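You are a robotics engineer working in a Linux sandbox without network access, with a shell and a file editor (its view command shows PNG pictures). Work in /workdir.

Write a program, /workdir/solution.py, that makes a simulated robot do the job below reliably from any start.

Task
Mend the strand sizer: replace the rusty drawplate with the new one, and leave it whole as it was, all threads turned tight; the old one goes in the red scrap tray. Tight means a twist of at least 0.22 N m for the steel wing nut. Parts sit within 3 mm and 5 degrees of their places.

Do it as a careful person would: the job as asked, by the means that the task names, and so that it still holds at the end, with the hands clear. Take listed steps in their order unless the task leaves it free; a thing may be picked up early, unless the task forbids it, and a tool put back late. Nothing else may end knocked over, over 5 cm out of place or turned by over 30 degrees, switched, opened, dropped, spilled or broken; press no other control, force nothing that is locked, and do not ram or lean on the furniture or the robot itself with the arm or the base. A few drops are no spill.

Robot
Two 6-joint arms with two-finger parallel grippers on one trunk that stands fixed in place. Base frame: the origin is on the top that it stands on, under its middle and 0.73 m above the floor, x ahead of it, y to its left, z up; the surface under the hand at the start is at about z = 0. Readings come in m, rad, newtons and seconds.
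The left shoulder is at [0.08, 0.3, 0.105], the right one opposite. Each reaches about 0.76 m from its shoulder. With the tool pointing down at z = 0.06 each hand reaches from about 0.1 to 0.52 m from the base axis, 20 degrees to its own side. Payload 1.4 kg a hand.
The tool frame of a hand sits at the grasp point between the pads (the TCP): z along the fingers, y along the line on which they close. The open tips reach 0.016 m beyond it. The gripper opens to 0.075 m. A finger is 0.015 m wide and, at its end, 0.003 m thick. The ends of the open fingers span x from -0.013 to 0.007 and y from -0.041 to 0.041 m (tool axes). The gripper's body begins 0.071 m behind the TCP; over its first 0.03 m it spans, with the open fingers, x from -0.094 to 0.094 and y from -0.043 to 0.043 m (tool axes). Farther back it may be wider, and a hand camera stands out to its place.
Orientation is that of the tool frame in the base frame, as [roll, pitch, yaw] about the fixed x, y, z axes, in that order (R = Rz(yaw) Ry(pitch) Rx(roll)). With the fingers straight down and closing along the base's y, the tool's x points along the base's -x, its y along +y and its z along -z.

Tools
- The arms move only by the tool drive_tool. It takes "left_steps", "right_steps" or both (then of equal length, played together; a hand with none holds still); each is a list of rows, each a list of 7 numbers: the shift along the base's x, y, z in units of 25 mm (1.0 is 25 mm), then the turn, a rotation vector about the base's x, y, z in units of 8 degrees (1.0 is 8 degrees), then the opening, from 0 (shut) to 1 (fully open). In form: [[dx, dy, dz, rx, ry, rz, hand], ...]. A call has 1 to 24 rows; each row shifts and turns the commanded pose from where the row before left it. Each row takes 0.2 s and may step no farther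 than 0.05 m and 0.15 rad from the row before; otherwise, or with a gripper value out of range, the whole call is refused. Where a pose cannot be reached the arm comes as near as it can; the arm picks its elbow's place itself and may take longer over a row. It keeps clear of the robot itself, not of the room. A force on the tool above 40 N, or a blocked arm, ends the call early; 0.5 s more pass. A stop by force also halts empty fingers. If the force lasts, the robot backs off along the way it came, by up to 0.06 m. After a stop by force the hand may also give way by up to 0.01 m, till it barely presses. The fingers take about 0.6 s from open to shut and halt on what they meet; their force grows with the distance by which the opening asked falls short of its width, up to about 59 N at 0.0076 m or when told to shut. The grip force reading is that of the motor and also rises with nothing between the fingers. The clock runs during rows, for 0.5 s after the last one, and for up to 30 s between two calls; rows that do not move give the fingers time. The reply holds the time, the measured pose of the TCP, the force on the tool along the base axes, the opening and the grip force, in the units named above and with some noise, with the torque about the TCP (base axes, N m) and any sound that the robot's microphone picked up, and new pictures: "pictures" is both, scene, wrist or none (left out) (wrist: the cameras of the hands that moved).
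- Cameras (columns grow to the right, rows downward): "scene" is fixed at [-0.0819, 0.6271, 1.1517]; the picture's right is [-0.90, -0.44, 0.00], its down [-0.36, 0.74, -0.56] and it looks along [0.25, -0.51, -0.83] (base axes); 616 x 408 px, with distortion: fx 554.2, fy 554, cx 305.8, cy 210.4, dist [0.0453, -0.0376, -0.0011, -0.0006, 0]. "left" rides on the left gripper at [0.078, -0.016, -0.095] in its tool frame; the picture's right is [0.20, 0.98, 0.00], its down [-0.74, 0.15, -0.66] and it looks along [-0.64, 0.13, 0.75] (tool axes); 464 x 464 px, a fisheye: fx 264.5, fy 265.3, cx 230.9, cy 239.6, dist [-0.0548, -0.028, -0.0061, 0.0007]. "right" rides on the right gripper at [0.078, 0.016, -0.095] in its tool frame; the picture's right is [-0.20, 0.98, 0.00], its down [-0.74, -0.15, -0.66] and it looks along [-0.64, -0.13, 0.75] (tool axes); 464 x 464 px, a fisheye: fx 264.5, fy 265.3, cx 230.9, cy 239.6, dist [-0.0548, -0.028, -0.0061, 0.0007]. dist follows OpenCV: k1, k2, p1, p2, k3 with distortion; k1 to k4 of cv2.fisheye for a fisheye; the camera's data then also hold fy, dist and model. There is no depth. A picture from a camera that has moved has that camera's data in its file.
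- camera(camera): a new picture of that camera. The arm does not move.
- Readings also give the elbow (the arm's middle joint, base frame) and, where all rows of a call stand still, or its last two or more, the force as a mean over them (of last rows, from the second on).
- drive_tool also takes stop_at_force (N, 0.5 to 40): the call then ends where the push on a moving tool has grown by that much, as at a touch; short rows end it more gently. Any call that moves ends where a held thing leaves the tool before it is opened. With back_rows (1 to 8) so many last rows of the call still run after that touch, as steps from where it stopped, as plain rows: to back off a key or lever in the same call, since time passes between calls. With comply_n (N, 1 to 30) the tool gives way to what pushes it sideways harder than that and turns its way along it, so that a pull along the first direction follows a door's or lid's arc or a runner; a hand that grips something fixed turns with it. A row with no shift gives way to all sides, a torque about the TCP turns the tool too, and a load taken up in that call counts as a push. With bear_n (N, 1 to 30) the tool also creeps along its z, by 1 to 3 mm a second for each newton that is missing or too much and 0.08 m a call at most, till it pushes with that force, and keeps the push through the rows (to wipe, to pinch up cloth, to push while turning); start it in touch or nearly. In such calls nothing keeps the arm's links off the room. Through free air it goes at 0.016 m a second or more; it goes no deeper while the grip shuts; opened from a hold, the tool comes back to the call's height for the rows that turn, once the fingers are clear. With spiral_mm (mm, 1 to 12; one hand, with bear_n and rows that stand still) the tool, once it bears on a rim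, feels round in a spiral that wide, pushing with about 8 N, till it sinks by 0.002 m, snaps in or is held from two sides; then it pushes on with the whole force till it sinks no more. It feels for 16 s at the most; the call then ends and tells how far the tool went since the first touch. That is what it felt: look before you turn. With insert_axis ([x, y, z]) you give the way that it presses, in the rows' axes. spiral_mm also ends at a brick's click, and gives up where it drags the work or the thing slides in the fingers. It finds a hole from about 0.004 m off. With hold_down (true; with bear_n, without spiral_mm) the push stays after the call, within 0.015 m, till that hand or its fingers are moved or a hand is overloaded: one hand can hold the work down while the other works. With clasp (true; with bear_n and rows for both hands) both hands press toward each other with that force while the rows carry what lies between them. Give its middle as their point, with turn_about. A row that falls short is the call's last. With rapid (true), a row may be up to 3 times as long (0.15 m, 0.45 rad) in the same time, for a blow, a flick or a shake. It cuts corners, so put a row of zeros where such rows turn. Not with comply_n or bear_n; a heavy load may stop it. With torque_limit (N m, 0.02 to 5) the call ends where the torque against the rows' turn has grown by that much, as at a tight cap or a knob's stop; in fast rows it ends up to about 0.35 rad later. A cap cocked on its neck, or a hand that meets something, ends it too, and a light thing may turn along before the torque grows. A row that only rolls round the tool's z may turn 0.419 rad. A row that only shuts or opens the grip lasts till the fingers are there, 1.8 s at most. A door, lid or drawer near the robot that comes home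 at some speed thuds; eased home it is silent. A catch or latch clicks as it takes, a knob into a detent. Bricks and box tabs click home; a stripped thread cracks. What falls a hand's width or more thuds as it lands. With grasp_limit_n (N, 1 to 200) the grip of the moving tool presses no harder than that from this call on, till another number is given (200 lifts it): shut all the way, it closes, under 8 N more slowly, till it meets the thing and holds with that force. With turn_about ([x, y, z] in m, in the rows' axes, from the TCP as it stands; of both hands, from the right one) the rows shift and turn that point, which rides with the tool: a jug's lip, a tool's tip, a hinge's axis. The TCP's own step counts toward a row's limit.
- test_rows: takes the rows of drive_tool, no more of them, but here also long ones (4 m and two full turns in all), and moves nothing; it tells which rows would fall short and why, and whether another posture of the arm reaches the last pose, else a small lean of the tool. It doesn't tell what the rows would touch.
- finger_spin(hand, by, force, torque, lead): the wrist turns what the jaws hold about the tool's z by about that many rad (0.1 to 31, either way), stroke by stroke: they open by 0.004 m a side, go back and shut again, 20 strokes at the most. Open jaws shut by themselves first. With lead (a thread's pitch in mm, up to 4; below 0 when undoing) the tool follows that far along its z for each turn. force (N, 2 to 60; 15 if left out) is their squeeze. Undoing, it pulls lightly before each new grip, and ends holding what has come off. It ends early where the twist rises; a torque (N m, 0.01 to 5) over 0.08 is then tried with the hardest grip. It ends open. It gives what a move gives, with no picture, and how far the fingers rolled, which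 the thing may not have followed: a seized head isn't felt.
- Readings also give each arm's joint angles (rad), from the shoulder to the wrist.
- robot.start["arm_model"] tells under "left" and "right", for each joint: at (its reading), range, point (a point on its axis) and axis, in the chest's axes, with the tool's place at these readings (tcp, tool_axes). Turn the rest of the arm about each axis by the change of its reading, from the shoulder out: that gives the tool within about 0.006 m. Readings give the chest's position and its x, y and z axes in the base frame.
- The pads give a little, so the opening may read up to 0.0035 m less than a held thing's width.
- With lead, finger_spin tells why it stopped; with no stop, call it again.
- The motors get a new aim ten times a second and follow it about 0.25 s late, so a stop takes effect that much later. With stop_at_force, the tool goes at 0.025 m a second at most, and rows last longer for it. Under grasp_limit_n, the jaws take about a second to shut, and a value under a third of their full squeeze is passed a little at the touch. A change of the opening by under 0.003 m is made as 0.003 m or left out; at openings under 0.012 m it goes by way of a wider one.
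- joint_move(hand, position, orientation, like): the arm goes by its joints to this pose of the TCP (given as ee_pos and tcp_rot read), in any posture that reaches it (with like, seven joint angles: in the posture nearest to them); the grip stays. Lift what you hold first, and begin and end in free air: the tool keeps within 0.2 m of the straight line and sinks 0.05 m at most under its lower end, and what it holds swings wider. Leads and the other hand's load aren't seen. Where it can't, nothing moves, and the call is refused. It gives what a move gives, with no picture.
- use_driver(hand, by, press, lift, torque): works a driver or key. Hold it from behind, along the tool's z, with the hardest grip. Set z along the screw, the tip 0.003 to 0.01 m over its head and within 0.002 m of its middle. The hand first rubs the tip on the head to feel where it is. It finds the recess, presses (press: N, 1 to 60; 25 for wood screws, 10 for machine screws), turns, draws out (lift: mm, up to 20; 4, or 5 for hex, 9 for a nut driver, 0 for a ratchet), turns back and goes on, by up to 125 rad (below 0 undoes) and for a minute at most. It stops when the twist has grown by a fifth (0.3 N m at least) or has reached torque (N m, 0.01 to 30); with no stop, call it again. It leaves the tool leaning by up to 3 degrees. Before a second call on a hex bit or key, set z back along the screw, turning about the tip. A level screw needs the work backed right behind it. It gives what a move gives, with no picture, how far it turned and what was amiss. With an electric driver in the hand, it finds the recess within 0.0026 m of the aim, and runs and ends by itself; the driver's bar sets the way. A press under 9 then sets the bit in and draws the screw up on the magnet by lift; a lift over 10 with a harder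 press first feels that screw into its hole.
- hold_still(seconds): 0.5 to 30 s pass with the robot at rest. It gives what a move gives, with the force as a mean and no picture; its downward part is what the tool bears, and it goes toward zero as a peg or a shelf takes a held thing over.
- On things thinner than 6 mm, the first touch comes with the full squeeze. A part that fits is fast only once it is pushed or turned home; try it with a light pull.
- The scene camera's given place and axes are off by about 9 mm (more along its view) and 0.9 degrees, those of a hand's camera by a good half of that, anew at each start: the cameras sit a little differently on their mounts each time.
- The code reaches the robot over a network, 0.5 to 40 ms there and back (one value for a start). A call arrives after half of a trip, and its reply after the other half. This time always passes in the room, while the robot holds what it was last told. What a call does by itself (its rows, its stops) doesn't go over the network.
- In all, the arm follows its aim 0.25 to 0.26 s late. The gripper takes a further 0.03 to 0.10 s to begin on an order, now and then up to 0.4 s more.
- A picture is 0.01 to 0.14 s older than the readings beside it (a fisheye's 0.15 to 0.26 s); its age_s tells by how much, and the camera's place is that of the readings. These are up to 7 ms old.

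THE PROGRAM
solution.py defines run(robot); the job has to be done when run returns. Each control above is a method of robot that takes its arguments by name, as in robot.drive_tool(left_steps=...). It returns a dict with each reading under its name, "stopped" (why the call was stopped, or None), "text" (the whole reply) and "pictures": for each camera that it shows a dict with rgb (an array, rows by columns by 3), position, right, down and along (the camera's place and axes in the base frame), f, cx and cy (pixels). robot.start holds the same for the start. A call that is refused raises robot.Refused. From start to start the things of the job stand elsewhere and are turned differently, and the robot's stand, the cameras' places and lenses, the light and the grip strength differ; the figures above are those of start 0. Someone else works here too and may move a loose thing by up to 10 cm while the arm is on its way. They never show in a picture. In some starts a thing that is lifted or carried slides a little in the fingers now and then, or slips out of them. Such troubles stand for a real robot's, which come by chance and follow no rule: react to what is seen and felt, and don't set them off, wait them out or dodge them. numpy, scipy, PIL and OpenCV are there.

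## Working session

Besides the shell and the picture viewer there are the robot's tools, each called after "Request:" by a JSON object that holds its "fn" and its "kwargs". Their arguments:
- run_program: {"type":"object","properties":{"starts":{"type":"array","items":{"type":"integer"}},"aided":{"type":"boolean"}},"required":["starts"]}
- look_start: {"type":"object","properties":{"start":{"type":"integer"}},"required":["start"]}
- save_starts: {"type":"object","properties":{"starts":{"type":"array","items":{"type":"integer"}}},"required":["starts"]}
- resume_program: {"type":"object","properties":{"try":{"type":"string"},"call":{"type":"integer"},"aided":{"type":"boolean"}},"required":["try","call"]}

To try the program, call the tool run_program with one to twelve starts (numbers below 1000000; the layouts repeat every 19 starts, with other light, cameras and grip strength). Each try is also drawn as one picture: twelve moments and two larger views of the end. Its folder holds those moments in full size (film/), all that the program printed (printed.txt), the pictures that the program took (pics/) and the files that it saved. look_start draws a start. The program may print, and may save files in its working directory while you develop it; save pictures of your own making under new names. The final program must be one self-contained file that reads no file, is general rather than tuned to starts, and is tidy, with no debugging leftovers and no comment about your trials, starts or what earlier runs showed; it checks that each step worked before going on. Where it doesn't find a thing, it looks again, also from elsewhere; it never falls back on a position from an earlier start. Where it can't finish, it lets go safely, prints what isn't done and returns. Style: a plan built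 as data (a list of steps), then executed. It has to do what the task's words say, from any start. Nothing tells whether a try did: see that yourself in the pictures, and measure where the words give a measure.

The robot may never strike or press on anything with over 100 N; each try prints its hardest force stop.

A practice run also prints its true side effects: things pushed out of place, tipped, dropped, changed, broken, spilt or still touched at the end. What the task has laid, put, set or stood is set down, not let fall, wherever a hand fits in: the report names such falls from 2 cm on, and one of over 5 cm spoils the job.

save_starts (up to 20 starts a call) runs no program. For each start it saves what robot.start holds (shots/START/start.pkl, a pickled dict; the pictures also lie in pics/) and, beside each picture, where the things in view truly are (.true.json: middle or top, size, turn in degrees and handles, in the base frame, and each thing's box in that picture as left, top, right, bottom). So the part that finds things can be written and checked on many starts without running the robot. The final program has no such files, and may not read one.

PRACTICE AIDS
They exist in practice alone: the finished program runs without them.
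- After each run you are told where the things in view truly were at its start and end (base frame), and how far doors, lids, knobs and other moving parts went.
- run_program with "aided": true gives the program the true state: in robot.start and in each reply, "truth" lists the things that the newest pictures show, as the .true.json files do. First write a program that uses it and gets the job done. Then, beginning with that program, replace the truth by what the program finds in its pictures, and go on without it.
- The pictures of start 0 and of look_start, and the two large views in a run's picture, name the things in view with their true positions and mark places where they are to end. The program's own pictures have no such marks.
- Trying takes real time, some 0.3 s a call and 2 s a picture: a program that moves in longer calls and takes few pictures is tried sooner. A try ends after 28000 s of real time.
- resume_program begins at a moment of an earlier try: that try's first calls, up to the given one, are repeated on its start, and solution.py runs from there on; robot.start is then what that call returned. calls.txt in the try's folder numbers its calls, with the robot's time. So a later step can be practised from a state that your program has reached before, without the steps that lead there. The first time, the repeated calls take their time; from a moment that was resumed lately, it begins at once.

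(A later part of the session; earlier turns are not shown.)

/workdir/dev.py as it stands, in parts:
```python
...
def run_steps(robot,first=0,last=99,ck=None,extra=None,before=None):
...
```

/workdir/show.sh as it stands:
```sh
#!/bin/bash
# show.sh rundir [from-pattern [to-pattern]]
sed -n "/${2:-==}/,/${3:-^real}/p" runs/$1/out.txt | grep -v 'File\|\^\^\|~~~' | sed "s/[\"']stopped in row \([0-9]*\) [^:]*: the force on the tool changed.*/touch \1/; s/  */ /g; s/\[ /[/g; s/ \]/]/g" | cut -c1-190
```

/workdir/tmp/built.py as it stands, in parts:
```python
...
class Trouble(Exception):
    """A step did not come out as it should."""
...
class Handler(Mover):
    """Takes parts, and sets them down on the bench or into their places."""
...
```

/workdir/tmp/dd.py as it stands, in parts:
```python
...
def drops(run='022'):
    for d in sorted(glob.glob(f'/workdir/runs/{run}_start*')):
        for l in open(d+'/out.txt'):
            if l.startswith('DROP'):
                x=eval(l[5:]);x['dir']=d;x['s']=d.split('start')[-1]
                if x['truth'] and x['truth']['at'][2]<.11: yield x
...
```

```bash
cd /workdir && cat > tmp/force.py <<'EOF'
"""dev: force plate troubles"""
import dev, drops
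from dev import *
def hook(kind):
    def before(job,i):
        for k in ('insert','aim'): job.__dict__.pop(k,None)
        if i!=7: return
        if kind=='trouble':
            def insert(arm,roll=0.0):
                del job.insert
                raise Trouble('FORCED')
            job.insert=insert
        else:
            n=[0]
            def aim(arm,place,aside=0.0):
                n[0]+=1
                if n[0]<=3: print('FORCED aside',kind);aside=kind
                return Handler.aim(arm,place,aside)
            job.aim=aim
    return before
EOF
cat > solution.py <<'EOF'
import sys,os; sys.path.insert(0,'/workdir'); sys.path.insert(0,'/workdir/tmp')
import dev, drops, force
F={100:'trouble',101:5.0,102:-5.0,103:'trouble'}
S={104:{1:'drop',9:'drop'},105:{5:'drop',11:'drop'}}
def run(robot):
    s=int(os.getcwd().split('start')[-1])
    dev.run_steps(robot,0,99,before=force.hook(F[s]) if s in F else drops.hook(S[s],s) if s in S else None)
EOF
cp -r src tmp/src_025; cat dv.py
```

```text
import sys; sys.path[:0]=['/workdir/src','/workdir']
import pickle, time
from c_view import *
from sheet import sheet
np.set_printoptions(precision=2,suppress=True,linewidth=170)
def toolpose(r,h): return pose(r[h+'_ee_pos'],Rotation.from_euler('xyz',r[h+'_tcp_rot']).as_matrix())
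def canvas(view,s=2): return cv2.resize(np.clip(view.rgb[...,::-1],0,255).astype(np.uint8),None,fx=s,fy=s,interpolation=cv2.INTER_CUBIC)
def dots(im,px,col,s=2,r=1):
    for p in px: cv2.circle(im,tuple(np.round(((p+.5)*s-.5)*16).astype(int).tolist()),int(r*16),col,-1,cv2.LINE_AA,4)
def drawshape(im,view,shape,place,others=(),col=(255,0,255),s=2,r=0.7):
    o=Outline(view,shape,place,others,margin=0.5); dots(im,o.pixels(place),col,s,r)
def drawfit(im,f,s=2,r=0.8):
    if not hasattr(f,'good'): return
    px=f.outline.pixels(f.place); dots(im,px[f.good],(0,255,0),s,r); dots(im,px[~f.good],(0,0,255),s,r)
def mmdeg(x): return np.r_[x[:3]*1000,np.degrees(x[3:])]
def label(im,t): cv2.putText(im,str(t),(3,18),0,.6,(0,255,255),2); return im
```

Request:
{"fn": "run_program", "kwargs": {"starts": [100,101,102,103,104,105,106,107,108,109,110,111], "aided": true}}

```text
start 100: the program ran to its end; ended at 958 s after 543 calls; force stops 0; side effects: none; picture: runs/025_start100/film.png
truly, at the start (base frame, m): new drawplate middle [0.28, -0.24, 0.034], turned -90.0 degrees; green clamp bar middle [0.28, 0.01, 0.088], turned -90.0 degrees; brass collar middle [0.28, 0.084, 0.103], turned -90.0 degrees; brass collar middle [0.28, -0.064, 0.103], turned -90.0 degrees; steel wing nut middle [0.28, 0.084, 0.122], turned -90.0 degrees; steel wing nut middle [0.28, -0.064, 0.122], turned -90.0 degrees; rusty drawplate middle [0.28, 0.01, 0.052], turned -90.0 degrees; sizer scrap top [0.3, 0.27, 0.004], turned -90.0 degrees; red scrap tray middle [0.3, 0.27, 0.015], turned -90.0 degrees; leaflet middle [0.594, 0.038, 0.133], turned -100.0 degrees
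truly, at the end (base frame, m): new drawplate middle [0.28, 0.009, 0.052], turned -90.0 degrees; green clamp bar middle [0.28, 0.01, 0.088], turned -90.0 degrees; brass collar middle [0.28, 0.085, 0.103], turned -107.0 degrees; brass collar middle [0.28, -0.065, 0.103], turned -134.0 degrees; steel wing nut middle [0.28, 0.084, 0.122], turned 18.0 degrees; steel wing nut middle [0.28, -0.064, 0.122], turned -85.0 degrees; rusty drawplate middle [0.281, 0.269, 0.005], turned -92.0 degrees; sizer scrap top [0.3, 0.27, 0.004], turned -90.0 degrees; red scrap tray middle [0.3, 0.27, 0.015], turned -90.0 degrees; leaflet middle [0.594, 0.038, 0.133], turned -100.0 degrees

start 101: the program ran to its end; ended at 924 s after 525 calls; force stops 0; side effects: none; picture: runs/025_start101/film.png
truly, at the start (base frame, m): new drawplate middle [0.23, -0.29, 0.034], turned -90.0 degrees; green clamp bar middle [0.23, -0.04, 0.088], turned -90.0 degrees; brass collar middle [0.23, 0.034, 0.103], turned -90.0 degrees; brass collar middle [0.23, -0.114, 0.103], turned -90.0 degrees; steel wing nut middle [0.23, 0.034, 0.122], turned -90.0 degrees; steel wing nut middle [0.23, -0.114, 0.122], turned -90.0 degrees; rusty drawplate middle [0.23, -0.04, 0.052], turned -90.0 degrees; sizer scrap top [0.25, 0.22, 0.004], turned -90.0 degrees; red scrap tray middle [0.25, 0.22, 0.015], turned -90.0 degrees; leaflet middle [0.502, -0.111, 0.133], turned -74.0 degrees; narrow key stave middle [0.335, 0.72, 0.073], turned 180.0 degrees
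truly, at the end (base frame, m): new drawplate middle [0.23, -0.04, 0.052], turned -90.0 degrees; green clamp bar middle [0.229, -0.041, 0.088], turned -90.0 degrees; brass collar middle [0.23, 0.034, 0.103], turned -58.0 degrees; brass collar middle [0.229, -0.114, 0.103], turned -130.0 degrees; steel wing nut middle [0.23, 0.034, 0.122], turned 6.0 degrees; steel wing nut middle [0.23, -0.114, 0.122], turned -77.0 degrees; rusty drawplate middle [0.231, 0.219, 0.005], turned -86.0 degrees; sizer scrap top [0.25, 0.22, 0.004], turned -90.0 degrees; red scrap tray middle [0.25, 0.22, 0.015], turned -90.0 degrees; leaflet middle [0.502, -0.111, 0.133], turned -74.0 degrees

start 102: the program ran to its end; ended at 1104 s after 676 calls; force stops 0; side effects: none; picture: runs/025_start102/film.png
truly, at the start (base frame, m): new drawplate middle [0.23, -0.34, 0.034], turned -90.0 degrees; green clamp bar middle [0.23, -0.09, 0.088], turned -90.0 degrees; brass collar middle [0.23, -0.016, 0.103], turned -90.0 degrees; brass collar middle [0.23, -0.164, 0.103], turned -90.0 degrees; steel wing nut middle [0.23, -0.016, 0.122], turned -90.0 degrees; steel wing nut middle [0.23, -0.164, 0.122], turned -90.0 degrees; rusty drawplate middle [0.23, -0.09, 0.052], turned -90.0 degrees; sizer scrap top [0.25, 0.17, 0.004], turned -90.0 degrees; red scrap tray middle [0.25, 0.17, 0.015], turned -90.0 degrees; leaflet middle [0.493, -0.006, 0.133], turned -101.0 degrees; narrow key stave middle [0.335, 0.67, 0.073], turned 180.0 degrees
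truly, at the end (base frame, m): new drawplate middle [0.23, -0.09, 0.052], turned -90.0 degrees; green clamp bar middle [0.23, -0.09, 0.088], turned -90.0 degrees; brass collar middle [0.23, -0.016, 0.103], turned -136.0 degrees; brass collar middle [0.229, -0.164, 0.103], turned -143.0 degrees; steel wing nut middle [0.23, -0.016, 0.122], turned -70.0 degrees; steel wing nut middle [0.23, -0.164, 0.122], turned -76.0 degrees; rusty drawplate middle [0.231, 0.171, 0.005], turned -89.0 degrees; sizer scrap top [0.25, 0.17, 0.004], turned -90.0 degrees; red scrap tray middle [0.25, 0.17, 0.015], turned -90.0 degrees; narrow key stave middle [0.335, 0.67, 0.073], turned 180.0 degrees; leaflet middle [0.493, -0.006, 0.133], turned -101.0 degrees

start 103: the program ran to its end; ended at 903 s after 542 calls; force stops 0; side effects: none; picture: runs/025_start103/film.png
truly, at the start (base frame, m): new drawplate middle [0.28, -0.29, 0.034], turned -90.0 degrees; green clamp bar middle [0.28, -0.04, 0.088], turned -90.0 degrees; brass collar middle [0.28, 0.034, 0.103], turned -90.0 degrees; brass collar middle [0.28, -0.114, 0.103], turned -90.0 degrees; steel wing nut middle [0.28, 0.034, 0.122], turned -90.0 degrees; steel wing nut middle [0.28, -0.114, 0.122], turned -90.0 degrees; rusty drawplate middle [0.28, -0.04, 0.052], turned -90.0 degrees; sizer scrap top [0.3, 0.22, 0.004], turned -90.0 degrees; red scrap tray middle [0.3, 0.22, 0.015], turned -90.0 degrees; leaflet middle [0.545, -0.004, 0.133], turned -79.0 degrees; narrow key stave middle [0.385, 0.72, 0.073], turned 180.0 degrees
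truly, at the end (base frame, m): new drawplate middle [0.28, -0.041, 0.052], turned -90.0 degrees; green clamp bar middle [0.281, -0.041, 0.088], turned -90.0 degrees; brass collar middle [0.28, 0.035, 0.103], turned -82.0 degrees; brass collar middle [0.28, -0.115, 0.103], turned -16.0 degrees; steel wing nut middle [0.28, 0.034, 0.122], turned 11.0 degrees; steel wing nut middle [0.28, -0.114, 0.122], turned -88.0 degrees; rusty drawplate middle [0.279, 0.216, 0.005], turned -92.0 degrees; sizer scrap top [0.3, 0.22, 0.004], turned -90.0 degrees; red scrap tray middle [0.3, 0.22, 0.015], turned -90.0 degrees; narrow key stave middle [0.385, 0.72, 0.073], turned 180.0 degrees; leaflet middle [0.545, -0.004, 0.133], turned -79.0 degrees

start 104: the program ran to its end; ended at 274 s after 118 calls; force stops 0; side effects: sizer nut1 is still touched; picture: runs/025_start104/film.png
truly, at the start (base frame, m): new drawplate middle [0.28, -0.19, 0.034], turned -90.0 degrees; green clamp bar middle [0.28, 0.06, 0.088], turned -90.0 degrees; brass collar middle [0.28, 0.134, 0.103], turned -90.0 degrees; brass collar middle [0.28, -0.014, 0.103], turned -90.0 degrees; steel wing nut middle [0.28, 0.134, 0.122], turned -90.0 degrees; steel wing nut middle [0.28, -0.014, 0.122], turned -90.0 degrees; rusty drawplate middle [0.28, 0.06, 0.052], turned -90.0 degrees; sizer scrap top [0.3, 0.32, 0.004], turned -90.0 degrees; red scrap tray middle [0.3, 0.32, 0.015], turned -90.0 degrees; leaflet middle [0.565, 0.17, 0.133], turned -74.0 degrees
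truly, at the end (base frame, m): new drawplate middle [0.28, -0.19, 0.034], turned -90.0 degrees; green clamp bar middle [0.28, 0.06, 0.088], turned -90.0 degrees; brass collar middle [0.28, -0.014, 0.103], turned -90.0 degrees; steel wing nut middle [0.396, -0.032, 0.147], turned 111.0 degrees; rusty drawplate middle [0.28, 0.06, 0.052], turned -90.0 degrees; sizer scrap top [0.3, 0.32, 0.004], turned -90.0 degrees; leaflet middle [0.565, 0.17, 0.133], turned -74.0 degrees; red scrap tray middle [0.3, 0.32, 0.015], turned -90.0 degrees
GAVE UP 1 unscrew right wing nut

start 105: the program ran to its end; ended at 1020 s after 584 calls; force stops 0; side effects: none; picture: runs/025_start105/film.png
truly, at the start (base frame, m): new drawplate middle [0.28, -0.29, 0.034], turned -90.0 degrees; green clamp bar middle [0.28, -0.04, 0.088], turned -90.0 degrees; brass collar middle [0.28, 0.034, 0.103], turned -90.0 degrees; brass collar middle [0.28, -0.114, 0.103], turned -90.0 degrees; steel wing nut middle [0.28, 0.034, 0.122], turned -90.0 degrees; steel wing nut middle [0.28, -0.114, 0.122], turned -90.0 degrees; sizer scrap top [0.3, 0.22, 0.004], turned -90.0 degrees; red scrap tray middle [0.3, 0.22, 0.015], turned -90.0 degrees; leaflet middle [0.542, -0.168, 0.133], turned -95.0 degrees; narrow key stave middle [0.385, 0.72, 0.073], turned 180.0 degrees
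truly, at the end (base frame, m): new drawplate middle [0.28, -0.039, 0.052], turned -90.0 degrees; green clamp bar middle [0.281, -0.041, 0.088], turned -90.0 degrees; brass collar middle [0.28, 0.035, 0.103], turned -82.0 degrees; brass collar middle [0.28, -0.114, 0.103], turned -18.0 degrees; steel wing nut middle [0.28, 0.034, 0.122], turned -178.0 degrees; steel wing nut middle [0.28, -0.114, 0.122], turned -87.0 degrees; rusty drawplate middle [0.285, 0.222, 0.005], turned -90.0 degrees; sizer scrap top [0.3, 0.22, 0.004], turned -90.0 degrees; red scrap tray middle [0.3, 0.22, 0.015], turned -90.0 degrees; leaflet middle [0.544, -0.169, 0.133], turned -96.0 degrees

start 106: the program ran to its end; ended at 1249 s after 683 calls; force stops 0; side effects: none; picture: runs/025_start106/film.png
truly, at the start (base frame, m): new drawplate middle [0.18, -0.39, 0.034], turned -90.0 degrees; green clamp bar middle [0.18, -0.14, 0.088], turned -90.0 degrees; brass collar middle [0.18, -0.066, 0.103], turned -90.0 degrees; brass collar middle [0.18, -0.214, 0.103], turned -90.0 degrees; steel wing nut middle [0.18, -0.066, 0.122], turned -90.0 degrees; steel wing nut middle [0.18, -0.214, 0.122], turned -90.0 degrees; rusty drawplate middle [0.18, -0.14, 0.052], turned -90.0 degrees; sizer scrap top [0.2, 0.12, 0.004], turned -90.0 degrees; leaflet middle [0.429, -0.275, 0.133], turned -82.0 degrees; red scrap tray middle [0.2, 0.12, 0.015], turned -90.0 degrees; narrow key stave middle [0.285, 0.62, 0.073], turned 180.0 degrees; narrow key stave middle [0.285, 0.715, 0.073], turned 180.0 degrees
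truly, at the end (base frame, m): new drawplate middle [0.18, -0.14, 0.052], turned -90.0 degrees; green clamp bar middle [0.18, -0.141, 0.088], turned -89.0 degrees; brass collar middle [0.01, 0.126, 0.007], turned -36.0 degrees; brass collar middle [0.18, -0.215, 0.103], turned -141.0 degrees; steel wing nut middle [0.249, -0.38, 0.012], turned 120.0 degrees; steel wing nut middle [0.281, -0.3, 0.012], turned 121.0 degrees; rusty drawplate middle [0.184, 0.119, 0.005], turned -90.0 degrees; sizer scrap top [0.2, 0.12, 0.004], turned -90.0 degrees; leaflet middle [0.429, -0.275, 0.133], turned -82.0 degrees; red scrap tray middle [0.2, 0.12, 0.015], turned -90.0 degrees
GAVE UP 10 put_on left collar

start 107: the program ran to its end; ended at 927 s after 548 calls; force stops 0; side effects: none; picture: runs/025_start107/film.png
truly, at the start (base frame, m): new drawplate middle [0.23, -0.29, 0.034], turned -90.0 degrees; green clamp bar middle [0.23, -0.04, 0.088], turned -90.0 degrees; brass collar middle [0.23, 0.034, 0.103], turned -90.0 degrees; brass collar middle [0.23, -0.114, 0.103], turned -90.0 degrees; steel wing nut middle [0.23, 0.034, 0.122], turned -90.0 degrees; steel wing nut middle [0.23, -0.114, 0.122], turned -90.0 degrees; rusty drawplate middle [0.23, -0.04, 0.052], turned -90.0 degrees; sizer scrap top [0.25, 0.22, 0.004], turned -90.0 degrees; leaflet middle [0.49, -0.154, 0.133], turned -70.0 degrees; red scrap tray middle [0.25, 0.22, 0.015], turned -90.0 degrees; narrow key stave middle [0.335, 0.72, 0.073], turned 180.0 degrees
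truly, at the end (base frame, m): new drawplate middle [0.23, -0.04, 0.052], turned -90.0 degrees; green clamp bar middle [0.23, -0.041, 0.088], turned -90.0 degrees; brass collar middle [0.23, 0.034, 0.103], turned -89.0 degrees; brass collar middle [0.23, -0.115, 0.103], turned -132.0 degrees; steel wing nut middle [0.23, 0.034, 0.122], turned 3.0 degrees; steel wing nut middle [0.23, -0.114, 0.122], turned -81.0 degrees; rusty drawplate middle [0.233, 0.219, 0.005], turned -88.0 degrees; sizer scrap top [0.25, 0.22, 0.004], turned -90.0 degrees; red scrap tray middle [0.25, 0.22, 0.015], turned -90.0 degrees; leaflet middle [0.549, -0.189, 0.133], turned -69.0 degrees

start 108: the program ran to its end; ended at 855 s after 533 calls; force stops 0; side effects: none; picture: runs/025_start108/film.png
truly, at the start (base frame, m): new drawplate middle [0.23, -0.39, 0.034], turned -90.0 degrees; green clamp bar middle [0.23, -0.14, 0.088], turned -90.0 degrees; brass collar middle [0.23, -0.066, 0.103], turned -90.0 degrees; brass collar middle [0.23, -0.214, 0.103], turned -90.0 degrees; steel wing nut middle [0.23, -0.066, 0.122], turned -90.0 degrees; steel wing nut middle [0.23, -0.214, 0.122], turned -90.0 degrees; rusty drawplate middle [0.23, -0.14, 0.052], turned -90.0 degrees; sizer scrap top [0.25, 0.12, 0.004], turned -90.0 degrees; leaflet middle [0.497, -0.22, 0.133], turned -79.0 degrees; red scrap tray middle [0.25, 0.12, 0.015], turned -90.0 degrees; narrow key stave middle [0.335, 0.62, 0.073], turned 180.0 degrees
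truly, at the end (base frame, m): new drawplate middle [0.23, -0.14, 0.052], turned -90.0 degrees; green clamp bar middle [0.229, -0.141, 0.088], turned -90.0 degrees; brass collar middle [0.229, -0.066, 0.103], turned -125.0 degrees; brass collar middle [0.23, -0.214, 0.103], turned -127.0 degrees; steel wing nut middle [0.23, -0.066, 0.122], turned -74.0 degrees; steel wing nut middle [0.23, -0.214, 0.122], turned 80.0 degrees; rusty drawplate middle [0.236, 0.12, 0.005], turned -89.0 degrees; sizer scrap top [0.25, 0.12, 0.004], turned -90.0 degrees; red scrap tray middle [0.25, 0.12, 0.015], turned -90.0 degrees; leaflet middle [0.497, -0.22, 0.133], turned -79.0 degrees

start 109: the program ran to its end; ended at 934 s after 530 calls; force stops 0; side effects: none; picture: runs/025_start109/film.png
truly, at the start (base frame, m): new drawplate middle [0.23, -0.29, 0.034], turned -90.0 degrees; green clamp bar middle [0.23, -0.04, 0.088], turned -90.0 degrees; brass collar middle [0.23, 0.034, 0.103], turned -90.0 degrees; brass collar middle [0.23, -0.114, 0.103], turned -90.0 degrees; steel wing nut middle [0.23, 0.034, 0.122], turned -90.0 degrees; steel wing nut middle [0.23, -0.114, 0.122], turned -90.0 degrees; rusty drawplate middle [0.23, -0.04, 0.052], turned -90.0 degrees; sizer scrap top [0.25, 0.22, 0.004], turned -90.0 degrees; red scrap tray middle [0.25, 0.22, 0.015], turned -90.0 degrees; leaflet middle [0.488, -0.02, 0.133], turned -99.0 degrees; narrow key stave middle [0.335, 0.72, 0.073], turned 180.0 degrees
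truly, at the end (base frame, m): new drawplate middle [0.23, -0.041, 0.052], turned -90.0 degrees; green clamp bar middle [0.231, -0.04, 0.088], turned -90.0 degrees; brass collar middle [0.229, 0.034, 0.103], turned -86.0 degrees; brass collar middle [0.231, -0.114, 0.103], turned 174.0 degrees; steel wing nut middle [0.23, 0.034, 0.122], turned 172.0 degrees; steel wing nut middle [0.23, -0.114, 0.122], turned -64.0 degrees; rusty drawplate middle [0.233, 0.222, 0.005], turned -86.0 degrees; sizer scrap top [0.25, 0.22, 0.004], turned -90.0 degrees; red scrap tray middle [0.25, 0.22, 0.015], turned -90.0 degrees; leaflet middle [0.488, -0.02, 0.133], turned -99.0 degrees; narrow key stave middle [0.335, 0.72, 0.073], turned 180.0 degrees

start 110: the program ran to its end; ended at 833 s after 523 calls; force stops 0; side effects: none; picture: runs/025_start110/film.png
truly, at the start (base frame, m): new drawplate middle [0.23, -0.34, 0.034], turned -90.0 degrees; green clamp bar middle [0.23, -0.09, 0.088], turned -90.0 degrees; brass collar middle [0.23, -0.016, 0.103], turned -90.0 degrees; brass collar middle [0.23, -0.164, 0.103], turned -90.0 degrees; steel wing nut middle [0.23, -0.016, 0.122], turned -90.0 degrees; steel wing nut middle [0.23, -0.164, 0.122], turned -90.0 degrees; rusty drawplate middle [0.23, -0.09, 0.052], turned -90.0 degrees; sizer scrap top [0.25, 0.17, 0.004], turned -90.0 degrees; red scrap tray middle [0.25, 0.17, 0.015], turned -90.0 degrees; leaflet middle [0.514, -0.013, 0.133], turned -96.0 degrees; narrow key stave middle [0.335, 0.67, 0.073], turned 180.0 degrees
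truly, at the end (base frame, m): new drawplate middle [0.23, -0.091, 0.052], turned -90.0 degrees; green clamp bar middle [0.231, -0.09, 0.088], turned -90.0 degrees; brass collar middle [0.23, -0.017, 0.103], turned -118.0 degrees; brass collar middle [0.229, -0.164, 0.103], turned -113.0 degrees; steel wing nut middle [0.23, -0.016, 0.122], turned -69.0 degrees; steel wing nut middle [0.23, -0.164, 0.122], turned -88.0 degrees; rusty drawplate middle [0.23, 0.173, 0.005], turned -85.0 degrees; sizer scrap top [0.25, 0.17, 0.004], turned -90.0 degrees; red scrap tray middle [0.25, 0.17, 0.015], turned -90.0 degrees; narrow key stave middle [0.335, 0.67, 0.073], turned 180.0 degrees; leaflet middle [0.514, -0.013, 0.133], turned -96.0 degrees

start 111: the program ran to its end; ended at 865 s after 528 calls; force stops 0; side effects: none; picture: runs/025_start111/film.png
truly, at the start (base frame, m): new drawplate middle [0.23, -0.29, 0.034], turned -90.0 degrees; green clamp bar middle [0.23, -0.04, 0.088], turned -90.0 degrees; brass collar middle [0.23, 0.034, 0.103], turned -90.0 degrees; brass collar middle [0.23, -0.114, 0.103], turned -90.0 degrees; steel wing nut middle [0.23, 0.034, 0.122], turned -90.0 degrees; steel wing nut middle [0.23, -0.114, 0.122], turned -90.0 degrees; rusty drawplate middle [0.23, -0.04, 0.052], turned -90.0 degrees; sizer scrap top [0.25, 0.22, 0.004], turned -90.0 degrees; red scrap tray middle [0.25, 0.22, 0.015], turned -90.0 degrees; leaflet middle [0.576, -0.048, 0.133], turned -77.0 degrees; narrow key stave middle [0.335, 0.72, 0.073], turned 180.0 degrees
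truly, at the end (base frame, m): new drawplate middle [0.23, -0.04, 0.052], turned -90.0 degrees; green clamp bar middle [0.229, -0.04, 0.088], turned -90.0 degrees; brass collar middle [0.23, 0.034, 0.103], turned -86.0 degrees; brass collar middle [0.23, -0.115, 0.103], turned -130.0 degrees; steel wing nut middle [0.23, 0.034, 0.122], turned -5.0 degrees; steel wing nut middle [0.23, -0.114, 0.122], turned -78.0 degrees; rusty drawplate middle [0.232, 0.222, 0.005], turned -84.0 degrees; sizer scrap top [0.25, 0.22, 0.004], turned -90.0 degrees; red scrap tray middle [0.25, 0.22, 0.015], turned -90.0 degrees; narrow key stave middle [0.335, 0.72, 0.073], turned 180.0 degrees; leaflet middle [0.576, -0.048, 0.133], turned -77.0 degrees
```

```bash
cd /workdir; for d in runs/025_start*; do echo "## $d"; grep -n "Trouble\|GAVE\|LET GO\|FORCED\|Error\|square_up" $d/out.txt | cut -c1-170; done
```

```text
## runs/025_start100
256:Trouble: FORCED
276:  square_up #286 t=528.7 tool [-29.62   0.57  98.77] roll 32 lag [ 0.8  0.  -1.2] F [-0.99 -1.51 -1.2 ] Tz 0.00 gap 2.1
## runs/025_start101
263:FORCED aside 5.0
268:FORCED aside 5.0
270:FORCED aside 5.0
## runs/025_start102
148:Trouble: the left collar has slipped out of the fingers
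276:FORCED aside -5.0
281:FORCED aside -5.0
283:FORCED aside -5.0
320:Trouble: the new plate does not go in
339:  square_up #354 t=618.1 tool [-30.85 -32.53  98.74] roll 39 lag [ 1.1  1.7 -1.8] F [-0.79 -0.41 -1.7 ] Tz -0.00 gap 1.9
359:Trouble: the new plate sits askew in the fingers
370:Trouble: something is in the way of the new plate
381:Trouble: something is in the way of the new plate
392:Trouble: something is in the way of the new plate
412:  square_up #414 t=695.9 tool [-24.94   0.76  99.5 ] roll 36 lag [-0.1 -1.  -2. ] F [-0.1  0.2 -1.5] Tz 0.01 gap 1.9
438:Trouble: the clamp bar is not where it was
## runs/025_start103
255:Trouble: FORCED
275:  square_up #284 t=510.5 tool [-27.91   0.44  96.67] roll 38 lag [ 0.1  1.8 -1.3] F [ 0.4 -0.7 -3.2] Tz 0.01 gap 1.9
## runs/025_start104
66:LET GO right wing nut row 7
68:Trouble: the right wing nut has slipped out of the fingers
105:Trouble: there is no bare place for the right wing nut
108:Trouble: there is no bare place for the right wing nut
111:Trouble: there is no bare place for the right wing nut
114:Trouble: there is no bare place for the right wing nut
117:Trouble: there is no bare place for the right wing nut
120:Trouble: there is no bare place for the right wing nut
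123:Trouble: there is no bare place for the right wing nut
124:GAVE UP
127:Trouble: there is no bare place for the right wing nut
130:Trouble: there is no bare place for the right wing nut
133:Trouble: there is no bare place for the right wing nut
136:Trouble: there is no bare place for the right wing nut
139:Trouble: there is no bare place for the right wing nut
142:Trouble: there is no bare place for the right wing nut
145:Trouble: there is no bare place for the right wing nut
148:Trouble: there is no bare place for the right wing nut
## runs/025_start105
198:LET GO clamp bar row 1
199:Trouble: the clamp bar has slipped out of the fingers
383:LET GO left wing nut row 10
385:Trouble: the left wing nut has slipped out of the fingers
## runs/025_start106
240:Trouble: the right arm was stopped: out of reach
246:Trouble: the right arm was stopped: out of reach
348:Trouble: the left collar is not where it was
404:Trouble: the left collar is nowhere to be seen
456:Trouble: the left collar is nowhere to be seen
511:Trouble: the left collar is nowhere to be seen
563:Trouble: the left collar is nowhere to be seen
615:Trouble: the left collar is nowhere to be seen
670:Trouble: the left collar is nowhere to be seen
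725:Trouble: the left collar is nowhere to be seen
726:GAVE UP
## runs/025_start107
121:Trouble: the left arm was stopped: stopped in row 4 (left hand): the arm was blocked (forearm on something outside); the commanded pose is now the measured one
129:Trouble: the left arm was stopped: something holds it up
136:Trouble: the left arm was stopped: stopped in row 2 (left hand): the arm was blocked (forearm on something outside); the commanded pose is now the measured one
143:Trouble: the left arm was stopped: stopped in row 3 (left hand): the arm was blocked (forearm on something outside); the commanded pose is now the measured one
565:Trouble: the left arm was stopped: stopped in row 4 (left hand): the arm was blocked; the commanded pose is now the measured one
571:Trouble: the left arm was stopped: stopped in row 2 (left hand): the arm was blocked; the commanded pose is now the measured one
## runs/025_start108
240:Trouble: the right arm was stopped: out of reach
## runs/025_start109
310:Trouble: the right collar is not where it was
## runs/025_start110
## runs/025_start111
```

```bash
cd /workdir && ./show.sh 025_start104 "LET GO" | head -120
```

```text
LET GO right wing nut row 7
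 ! 81 ['heard: thud']
Trouble: the right wing nut has slipped out of the fingers
 go #85 t=166.9 tool [80.87 -124.71 130.48] roll -58 lag [-0.9 2.3 1.] F [1.12 -0.33 1.5] Tz -0.00 gap 20.1
 look 87 right tool [80.49 -125.29 130.43] located True jump [-0.07 0.03 0.95 0.05 -0.09 -0.19]
 truth [(' wing nut', 101, -80, 8, 112.0, 122)]
 go #88 t=170.6 tool [78.73 -107.3 129.73] roll 0 lag [0.5 -0.1 0.4] F [-2.19 -1.84 -0.7] Tz -0.04 gap 74.7
 look 89 right tool [78.67 -108.26 129.45] located True jump [-0.07 -0.96 -0.28 -0.09 0.07 -1.2]
 go #91 t=174.1 tool [60.57 -100.34 139.49] roll 58 lag [1.5 -0.9 -0.] F [1.54 1.1 1.] Tz -0.01 gap 74.7
 look 92 right tool [60.99 -100.9 139.34] located True jump [0.42 -0.56 -0.15 -0.01 0. -0.38]
 oddities #92 t=174.1 view 87 343@[99. -80. 0.]
 oddities #92 t=174.1 view 89 544@[101. -85. 0.] 152@[25. -125. 0.] 106@[-27. -122. 0.]
 oddities #92 t=174.1 view 92 627@[102. -81. 0.] 159@[-19. -125. 0.] 147@[292. -119. 0.]
 go #94 t=183.3 tool [121.08 -85.3 72.03] roll -58 lag [0.1 2.7 2.6] F [1.72 1.41 -0.6] Tz -0.01 gap 74.7
 look 95 right tool [120.52 -85.42 72.93] located True jump [-0.56 -0.12 0.9 0.03 0.01 0.13]
 go #96 t=186.1 tool [116.99 -68.58 68.97] roll -0 lag [-0.2 -0.4 -0.3] F [2.63 2.87 1.] Tz 0.01 gap 74.7
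 look 97 right tool [117.57 -68.81 67.78] located True jump [0.58 -0.23 -1.19 -0. 0.07 -0.48]
 go #98 t=188.9 tool [97.67 -62.34 69.66] roll 58 lag [-0.8 -1.3 -0.1] F [-3.14 -2.7 -0.6] Tz -0.01 gap 74.7
 look 99 right tool [98.4 -62.84 67.78] located True jump [0.73 -0.5 -1.87 -0.05 0.06 -0.19]
 oddities #99 t=188.9 view 95 408@[98. -78. 0.] 143@[45. -98. 0.] 114@[50. -33. 0.]
 oddities #99 t=188.9 view 97 327@[99. -82. 0.] 161@[45. -103. 0.] 102@[50. -43. 0.]
 oddities #99 t=188.9 view 99 513@[101. -79. 0.] 237@[41. -113. 0.] 135@[52. -62. 0.]
 identify #99 t=188.9 right wing nut near [99.33 -79.31 0.] True merit 0.98 [92.33 -83.6 14.12] tilt 121
 choose #99 t=188.9 right wing nut left [4.19 15.44 5.6] w 11/32 makeshift 2.15 lean 35 roll -18
 go #101 t=209.4 tool [-20.77 -374.23 163.38] roll -1 lag [0.4 2.5 -2.] F [0.85 -0.75 1.2] Tz 0.01 gap 74.7
 go #103 t=215.9 tool [113.46 -69.98 42.21] roll -20 lag [1.3 1.3 1.2] F [-3.42 1.9 -0.4] Tz -0.03 gap 75.0
 look 105 left tool [115.89 -68.31 34.38] located True jump [1.21 3.06 -6.9 0.69 0.54 0.48]
 follow #105 t=217.4 right wing nut True [92.02 -84.23 13.91 74.74 112.08 62.96]
 settle #107 t=220.3 miss 1.3 tool [111.84 -72.01 42.05] roll -18 lag [0.7 0.8 0.8] F [-3.19 1.31 -0.8] Tz -0.02 gap 32.2
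 look 109 left tool [101.7 -74.74 24.6] located True jump [0.22 0.31 0.35 0.03 0.07 0.15]
 follow #109 t=221.6 right wing nut True [92. -84.63 13.95 74.71 112.1 63.02]
 settle #110 t=223.0 miss 0.9 tool [102.21 -75.96 25.14] roll -17 lag [-1. 0.7 -0.] F [-1.84 0.59 -1.4] Tz -0.02 gap 32.2
 grip #111 t=224.4 tool [102.99 -77.25 25.62] roll -17 lag [-0.2 -0.6 0.6] F [4.94 -2.1 2.4] Tz 0.02 gap 10.2
 look 113 left tool [102.86 -77.35 49.93] located True jump [0.21 -0.06 -0.29 -0.04 -0.05 0.01]
 felt True held [1.74 -5.03 16.77] change [-0.25 0.13 -0.1 -0.78 -2.08 -9.94] at [91.96 -84.98 38.42 63.85 113.98 57.07]
 truth [(' wing nut', 100, -81, 33, 112.0, 120)]
 lift #113 t=225.9 tool [102.86 -77.35 49.93] roll -17 lag [-0.5 -0.6 -0.8] F [-2.16 0.87 -0.4] Tz -0.01 gap 10.2
 choose #113 t=225.9 clamp bar left [0. 0. 19.5] w 34/55 makeshift 0.00 lean 0 roll -41
 parking #113 t=225.9 clamp bar [-110. -0. 0. 0. 0. 0.]
Trouble: there is no bare place for the right wing nut
 choose #114 t=236.5 clamp bar left [0. 0. 19.5] w 34/55 makeshift 0.00 lean 0 roll -41
 parking #114 t=236.5 clamp bar [-110. -0. 0. 0. 0. 0.]
Trouble: there is no bare place for the right wing nut
 choose #115 t=245.6 clamp bar left [0. 0. 19.5] w 34/55 makeshift 0.00 lean 0 roll -41
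 parking #115 t=245.6 clamp bar [-110. -0. 0. 0. 0. 0.]
Trouble: there is no bare place for the right wing nut
 choose #116 t=253.7 clamp bar left [0. 0. 19.5] w 34/55 makeshift 0.00 lean 0 roll -41
 parking #116 t=253.7 clamp bar [-110. -0. 0. 0. 0. 0.]
Trouble: there is no bare place for the right wing nut
 choose #117 t=264.9 clamp bar left [0. 0. 19.5] w 34/55 makeshift 0.00 lean 0 roll -41
 parking #117 t=264.9 clamp bar [-110. -0. 0. 0. 0. 0.]
Trouble: there is no bare place for the right wing nut
 choose #118 t=274.3 clamp bar left [0. 0. 19.5] w 34/55 makeshift 0.00 lean 0 roll -41
 parking #118 t=274.3 clamp bar [-110. -0. 0. 0. 0. 0.]
Trouble: there is no bare place for the right wing nut
 choose #118 t=274.3 clamp bar left [0. 0. 19.5] w 34/55 makeshift 0.00 lean 0 roll -41
 parking #118 t=274.3 clamp bar [-110. -0. 0. 0. 0. 0.]
Trouble: there is no bare place for the right wing nut
GAVE UP
 choose #118 t=274.3 clamp bar left [0. 0. 19.5] w 34/55 makeshift 0.00 lean 0 roll -41
 parking #118 t=274.3 clamp bar [-110. -0. 0. 0. 0. 0.]
Trouble: there is no bare place for the right wing nut
 choose #118 t=274.3 clamp bar left [0. 0. 19.5] w 34/55 makeshift 0.00 lean 0 roll -41
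 parking #118 t=274.3 clamp bar [-110. -0. 0. 0. 0. 0.]
Trouble: there is no bare place for the right wing nut
 choose #118 t=274.3 clamp bar left [0. 0. 19.5] w 34/55 makeshift 0.00 lean 0 roll -41
 parking #118 t=274.3 clamp bar [-110. -0. 0. 0. 0. 0.]
Trouble: there is no bare place for the right wing nut
 choose #118 t=274.3 clamp bar left [0. 0. 19.5] w 34/55 makeshift 0.00 lean 0 roll -41
 parking #118 t=274.3 clamp bar [-110. -0. 0. 0. 0. 0.]
Trouble: there is no bare place for the right wing nut
 choose #118 t=274.3 clamp bar left [0. 0. 19.5] w 34/55 makeshift 0.00 lean 0 roll -41
 parking #118 t=274.3 clamp bar [-110. -0. 0. 0. 0. 0.]
Trouble: there is no bare place for the right wing nut
 choose #118 t=274.3 clamp bar left [0. 0. 19.5] w 34/55 makeshift 0.00 lean 0 roll -41
 parking #118 t=274.3 clamp bar [-110. -0. 0. 0. 0. 0.]
Trouble: there is no bare place for the right wing nut
 choose #118 t=274.3 clamp bar left [0. 0. 19.5] w 34/55 makeshift 0.00 lean 0 roll -41
 parking #118 t=274.3 clamp bar [-110. -0. 0. 0. 0. 0.]
Trouble: there is no bare place for the right wing nut
 choose #118 t=274.3 clamp bar left [0. 0. 19.5] w 34/55 makeshift 0.00 lean 0 roll -41
 parking #118 t=274.3 clamp bar [-110. -0. 0. 0. 0. 0.]
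Trouble: there is no bare place for the right wing nut
real 918.6733176708221 cpu 184.633968614
```

```bash
cd /workdir && ./show.sh 025_start107 "== 2" "== 4" | sed -n 1,400p | tail -75; echo ......; sed -n 555,590p runs/025_start107/out.txt | cut -c1-200
```

```text
 ! 158 ['the left forearm leant on something, up to 46 N', 'hardest press of base, trunk or arm so far: 46 N', 'stopped in row 2 (left hand): the arm was blocked (forearm on something outsid
Trouble: the left arm was stopped: stopped in row 2 (left hand): the arm was blocked (forearm on something outside); the commanded pose is now the measured one
 ! 159 ['the left forearm leant on something, up to 11 N', 'hardest press of base, trunk or arm so far: 46 N']
 choose #159 t=328.1 clamp bar right [0. 0. 19.5] w 34/55 makeshift 0.00 lean 0 roll 32
 parking #159 t=328.1 clamp bar [-100. -0. 0. 0. 0. 0.]
 parking #159 t=328.1 left wing nut [130. 120. 0. -0. -0. -180.]
 ! 160 ['the left forearm leant on something, up to 19 N', 'hardest press of base, trunk or arm so far: 46 N']
 ! 161 ['the left forearm leant on something, up to 44 N', 'hardest press of base, trunk or arm so far: 46 N', 'stopped in row 3 (left hand): the arm was blocked (forearm on something outsid
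Trouble: the left arm was stopped: stopped in row 3 (left hand): the arm was blocked (forearm on something outside); the commanded pose is now the measured one
 ! 162 ['the left forearm leant on something, up to 9 N', 'hardest press of base, trunk or arm so far: 46 N']
 choose #162 t=336.1 clamp bar right [0. 0. 19.5] w 34/55 makeshift 0.00 lean 0 roll 32
 parking #162 t=336.1 clamp bar [-100. -0. 0. 0. 0. 0.]
 parking #162 t=336.1 left wing nut [130. 120. 0. -0. -0. -180.]
 ! 163 ['hardest press of base, trunk or arm so far: 46 N']
 ! 164 ['hardest press of base, trunk or arm so far: 46 N']
 ! 165 ['hardest press of base, trunk or arm so far: 46 N']
 go #165 t=351.3 tool [111.28 128.19 36.05] roll 55 lag [0. 0. 0.] F [0. 0.1 -0.5] Tz -0.06 gap 17.0
 look 166 left tool [113.96 128.79 36.01] located True jump [2.68 0.6 -0.05 -0.09 -0.51 0.05]
 felt True held [-0.5 0.14 18.73] change [0.09 -0.14 0.01 0.05 0.07 -0.37] at [113.29 130.03 17.32 6.68 -3.83 179.39]
 truth [(' wing nut', 115, 128, 31, 0.0, 5), ('leaflet', 307, -134, 133, -68.0, 0)]
 ! 167 ['hardest press of base, trunk or arm so far: 46 N']
 ! 168 ['hardest press of base, trunk or arm so far: 46 N']
 settle #168 t=354.3 miss 1.2 tool [129.91 118.96 32.94] roll 55 lag [0.1 1.3 -0.8] F [1.69 -1.21 -0.] Tz 0.02 gap 17.0
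 ! 169 ['hardest press of base, trunk or arm so far: 46 N']
 ! 170 ['hardest press of base, trunk or arm so far: 46 N', touch 8
 lower #170 t=357.3 above -1.7 tool [127.92 119.67 17.] roll 55 lag [0. 0. 0.] F [-0.69 1.1 0.5] Tz 0.03 gap 17.0
 ! 171 ['hardest press of base, trunk or arm so far: 46 N']
 ! 172 ['hardest press of base, trunk or arm so far: 46 N']
 ! 173 ['hardest press of base, trunk or arm so far: 46 N']
 release #173 t=360.3 tool [129.03 119.92 44.54] roll 55 lag [1.3 -0. -2.3] F [-0.2 0.3 -0.4] Tz -0.00 gap 40.3
 look 174 left tool [129.03 119.92 44.54] located False jump [0. 0. 0. 0. 0. 0.]
 truth [(' wing nut', 130, 119, 12, 0.0, 0), ('leaflet', 309, -137, 133, -68.0, 0)]
 follow #174 t=360.3 left wing nut True [128.69 120.49 -1.52 0. 0. 179.9]
== 3 take_off left collar call 174 t=360.3 real 1068
 choose #174 t=360.3 left collar left [0. 0. 18.5] w 21/42 makeshift 0.00 lean 0 roll -31
 ! 175 ['hardest press of base, trunk or arm so far: 46 N']
 ! 176 ['hardest press of base, trunk or arm so far: 46 N']
 ! 177 ['hardest press of base, trunk or arm so far: 46 N']
 go #177 t=367.4 tool [-0.6 73.78 149.67] roll -30 lag [-0.6 -0.3 -0.6] F [0.29 -2. -0.1] Tz 0.02 gap 40.3
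 ! 178 ['hardest press of base, trunk or arm so far: 46 N']
 look 179 left tool [-0.84 74.11 149.42] located True jump [-0.84 1.09 -0.88 0.24 0.38 0.16]
 settle #179 t=368.1 miss 1.5 tool [-0.84 74.11 149.42] roll -30 lag [-0. -1. -0.1] F [0.11 1.6 1.] Tz -0.00 gap 43.1
 ! 180 ['hardest press of base, trunk or arm so far: 46 N']
 look 181 left tool [0.03 74.31 116.79] located True jump [-0.45 0.53 -0.05 0.14 0.12 -0.03]
 ! 182 ['hardest press of base, trunk or arm so far: 46 N']
 settle #182 t=371.7 miss 0.9 tool [-0.14 74.41 113.82] roll -31 lag [0.1 -0.3 -0.7] F [0.8 -0.6 1.2] Tz -0.01 gap 43.1
 ! 183 ['hardest press of base, trunk or arm so far: 46 N']
 grip #183 t=373.0 tool [0.16 74.29 113.49] roll -31 lag [0.4 -0.4 -1.] F [-0.1 0.1 0.3] Tz 0.01 gap 20.8
 ! 184 ['hardest press of base, trunk or arm so far: 46 N']
 look 185 left tool [0.14 73.64 151.95] located True jump [0.28 0.88 -0.35 0.19 -0.02 0.13]
 felt True held [-0.07 -0.11 17.49] change [0.1 0.17 -0. -0.09 0.02 -0.] at [0.1 73.5 134.46 -0.13 -0.07 0.07]
 truth [('ss collar', 0, 74, 142, -90.0, 0)]
 lift #185 t=375.1 tool [0.14 73.64 151.95] roll -31 lag [-0.2 -1.5 -1.3] F [-1.19 1.51 -0.8] Tz -0.02 gap 20.8
 choose #185 t=375.1 clamp bar right [0. 0. 19.5] w 34/55 makeshift 0.00 lean 0 roll 32
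 parking #185 t=375.1 clamp bar [-100. -0. 0. 0. 0. 0.]
 parking #185 t=375.1 left collar [-100. 170. 0. 0. 0. 0.]
 ! 186 ['hardest press of base, trunk or arm so far: 46 N']
 ! 187 ['hardest press of base, trunk or arm so far: 46 N']
 go #187 t=382.9 tool [-99.16 168.26 47.84] roll -19 lag [0.6 -1.4 0.6] F [0.2 -0.1 -0.3] Tz 0.00 gap 20.8
 look 188 left tool [-99.08 169.47 47.53] located True jump [0.08 1.21 -0.31 0.18 0.04 0.06]
 felt True held [-0.05 -0.07 17.49] change [0.04 0.02 0. -0.06 0. 0.14] at [-98.99 169.32 30.03 -0.34 -0.35 0.13]
 truth [('ss collar', -99, 170, 37, -90.0, 0)]
 ! 189 ['hardest press of base, trunk or arm so far: 46 N']
 settle #189 t=384.4 miss 1.1 tool [-99.8 171.05 32.2] roll -19 lag [0.8 -0.2 0.3] F [-0.3 0.2 -0.1] Tz 0.02 gap 20.8
 ! 190 ['hardest press of base, trunk or arm so far: 46 N']
 ! 191 ['hardest press of base, trunk or arm so far: 46 N', touch 5
 lower #191 t=386.8 above 0.7 tool [-100.01 169.23 18.16] roll -19 lag [0. 0. 0.] F [-0.49 1.9 -0.6] Tz -0.00 gap 20.8
 ! 192 ['hardest press of base, trunk or arm so far: 46 N']
 ! 193 ['hardest press of base, trunk or arm so far: 46 N']
 ! 194 ['hardest press of base, trunk or arm so far: 46 N']
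 release #194 t=389.7 tool [-100.01 169.74 39.82] roll -19 lag [-0.1 0.6 -0.7] F [-0.4 -0.8 -0.7] Tz -0.01 gap 42.8
 look 195 left tool [-100.01 169.74 39.82] located False jump [0. 0. 0. 0. 0. 0.]
 truth [('ss collar', -99, 171, 7, -90.0, 0)]
 follow #195 t=389.7 left collar True [-99.61 168.72 1.26 -0. -0. -0.22]
== 4 take_off right collar call 195 t=389.7 real 1159
......
   ! 387 ['hardest press of base, trunk or arm so far: 46 N']
  release #387 t=650.0 tool [  0.57  73.   150.09] roll -0 lag [ 1.6  0.3 -0.4] F [-1.59  1.61 -0.4 ] Tz 0.01 gap 42.2
  look 388 left tool [  0.87  73.25 149.66] located True jump [ 0.3   0.25 -0.44  0.11 -0.09  0.12]
       truth [('ss collar', 0, 74, 103, -89.0, 0)]
  seated #388 t=650.0 left collar True [ 0.2  74.17 96.36 -0.   -0.    0.03]
== 11 screw_on left wing nut call 388 t=650.0 real 1858
  choose #388 t=650.0 left wing nut left [ 0.   0.  19.5] w 19/40 makeshift 0.00 lean 0 roll 37
   ! 389 ['hardest press of base, trunk or arm so far: 46 N']
   ! 390 ['hardest press of base, trunk or arm so far: 46 N']
   ! 391 ['the left forearm leant on something, up to 27 N', 'hardest press of base, trunk or arm so far: 46 N', 'stopped in row 4 (left hand): the arm was blocked; the commanded pose is now the measu
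Trouble: the left arm was stopped: stopped in row 4 (left hand): the arm was blocked; the commanded pose is now the measured one
   ! 392 ['hardest press of base, trunk or arm so far: 46 N']
   ! 393 ['hardest press of base, trunk or arm so far: 46 N']
  choose #393 t=659.4 left wing nut left [ 0.   0.  19.5] w 19/40 makeshift 0.00 lean 0 roll 37
   ! 394 ['hardest press of base, trunk or arm so far: 46 N']
   ! 395 ['the left forearm leant on something, up to 11 N', 'hardest press of base, trunk or arm so far: 46 N', 'stopped in row 2 (left hand): the arm was blocked; the commanded pose is now the measu
Trouble: the left arm was stopped: stopped in row 2 (left hand): the arm was blocked; the commanded pose is now the measured one
   ! 396 ['hardest press of base, trunk or arm so far: 46 N']
   ! 397 ['hardest press of base, trunk or arm so far: 46 N']
  choose #397 t=664.2 left wing nut left [ 0.   0.  19.5] w 19/40 makeshift 0.00 lean 0 roll 37
   ! 398 ['hardest press of base, trunk or arm so far: 46 N']
   ! 399 ['hardest press of base, trunk or arm so far: 46 N']
   ! 400 ['hardest press of base, trunk or arm so far: 46 N']
  go #400 t=668.0 tool [127.38 121.15  48.45] roll 37 lag [-1.3  0.7  1.6] F [ 1.99 -1.11  0.2 ] Tz -0.03 gap 75.0
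   ! 401 ['hardest press of base, trunk or arm so far: 46 N']
  look 402 left tool [128.82 121.1   47.95] located True jump [ 1.65 -0.36  0.37 -0.13 -0.32  0.1 ]
       truth [('leaflet', 311, -139, 133, -68.0, 0)]
  follow #402 t=669.1 left wing nut True [128.66 119.28  -1.59  -0.     0.   169.73]
   ! 403 ['hardest press of base, trunk or arm so far: 46 N']
  settle #403 t=670.8 miss 1.2 tool [129.61 118.84  47.35] roll 27 lag [-0.4  0.5  1.3] F [-1.39  1.81 -0.2 ] Tz 0.01 gap 40.0
   ! 404 ['hardest press of base, trunk or arm so far: 46 N']
  look 405 left tool [128.83 119.32  19.36] located True jump [ 1.1  -0.27  0.09 -0.09 -0.19  0.05]
       truth [('leaflet', 319, -149, 133, -69.0, 0)]
  follow #405 t=672.4 left wing nut True [128.16 118.98  -1.62  -0.    -0.   179.96]
   ! 406 ['hardest press of base, trunk or arm so far: 46 N']
   ! 407 ['hardest press of base, trunk or arm so far: 46 N']
```

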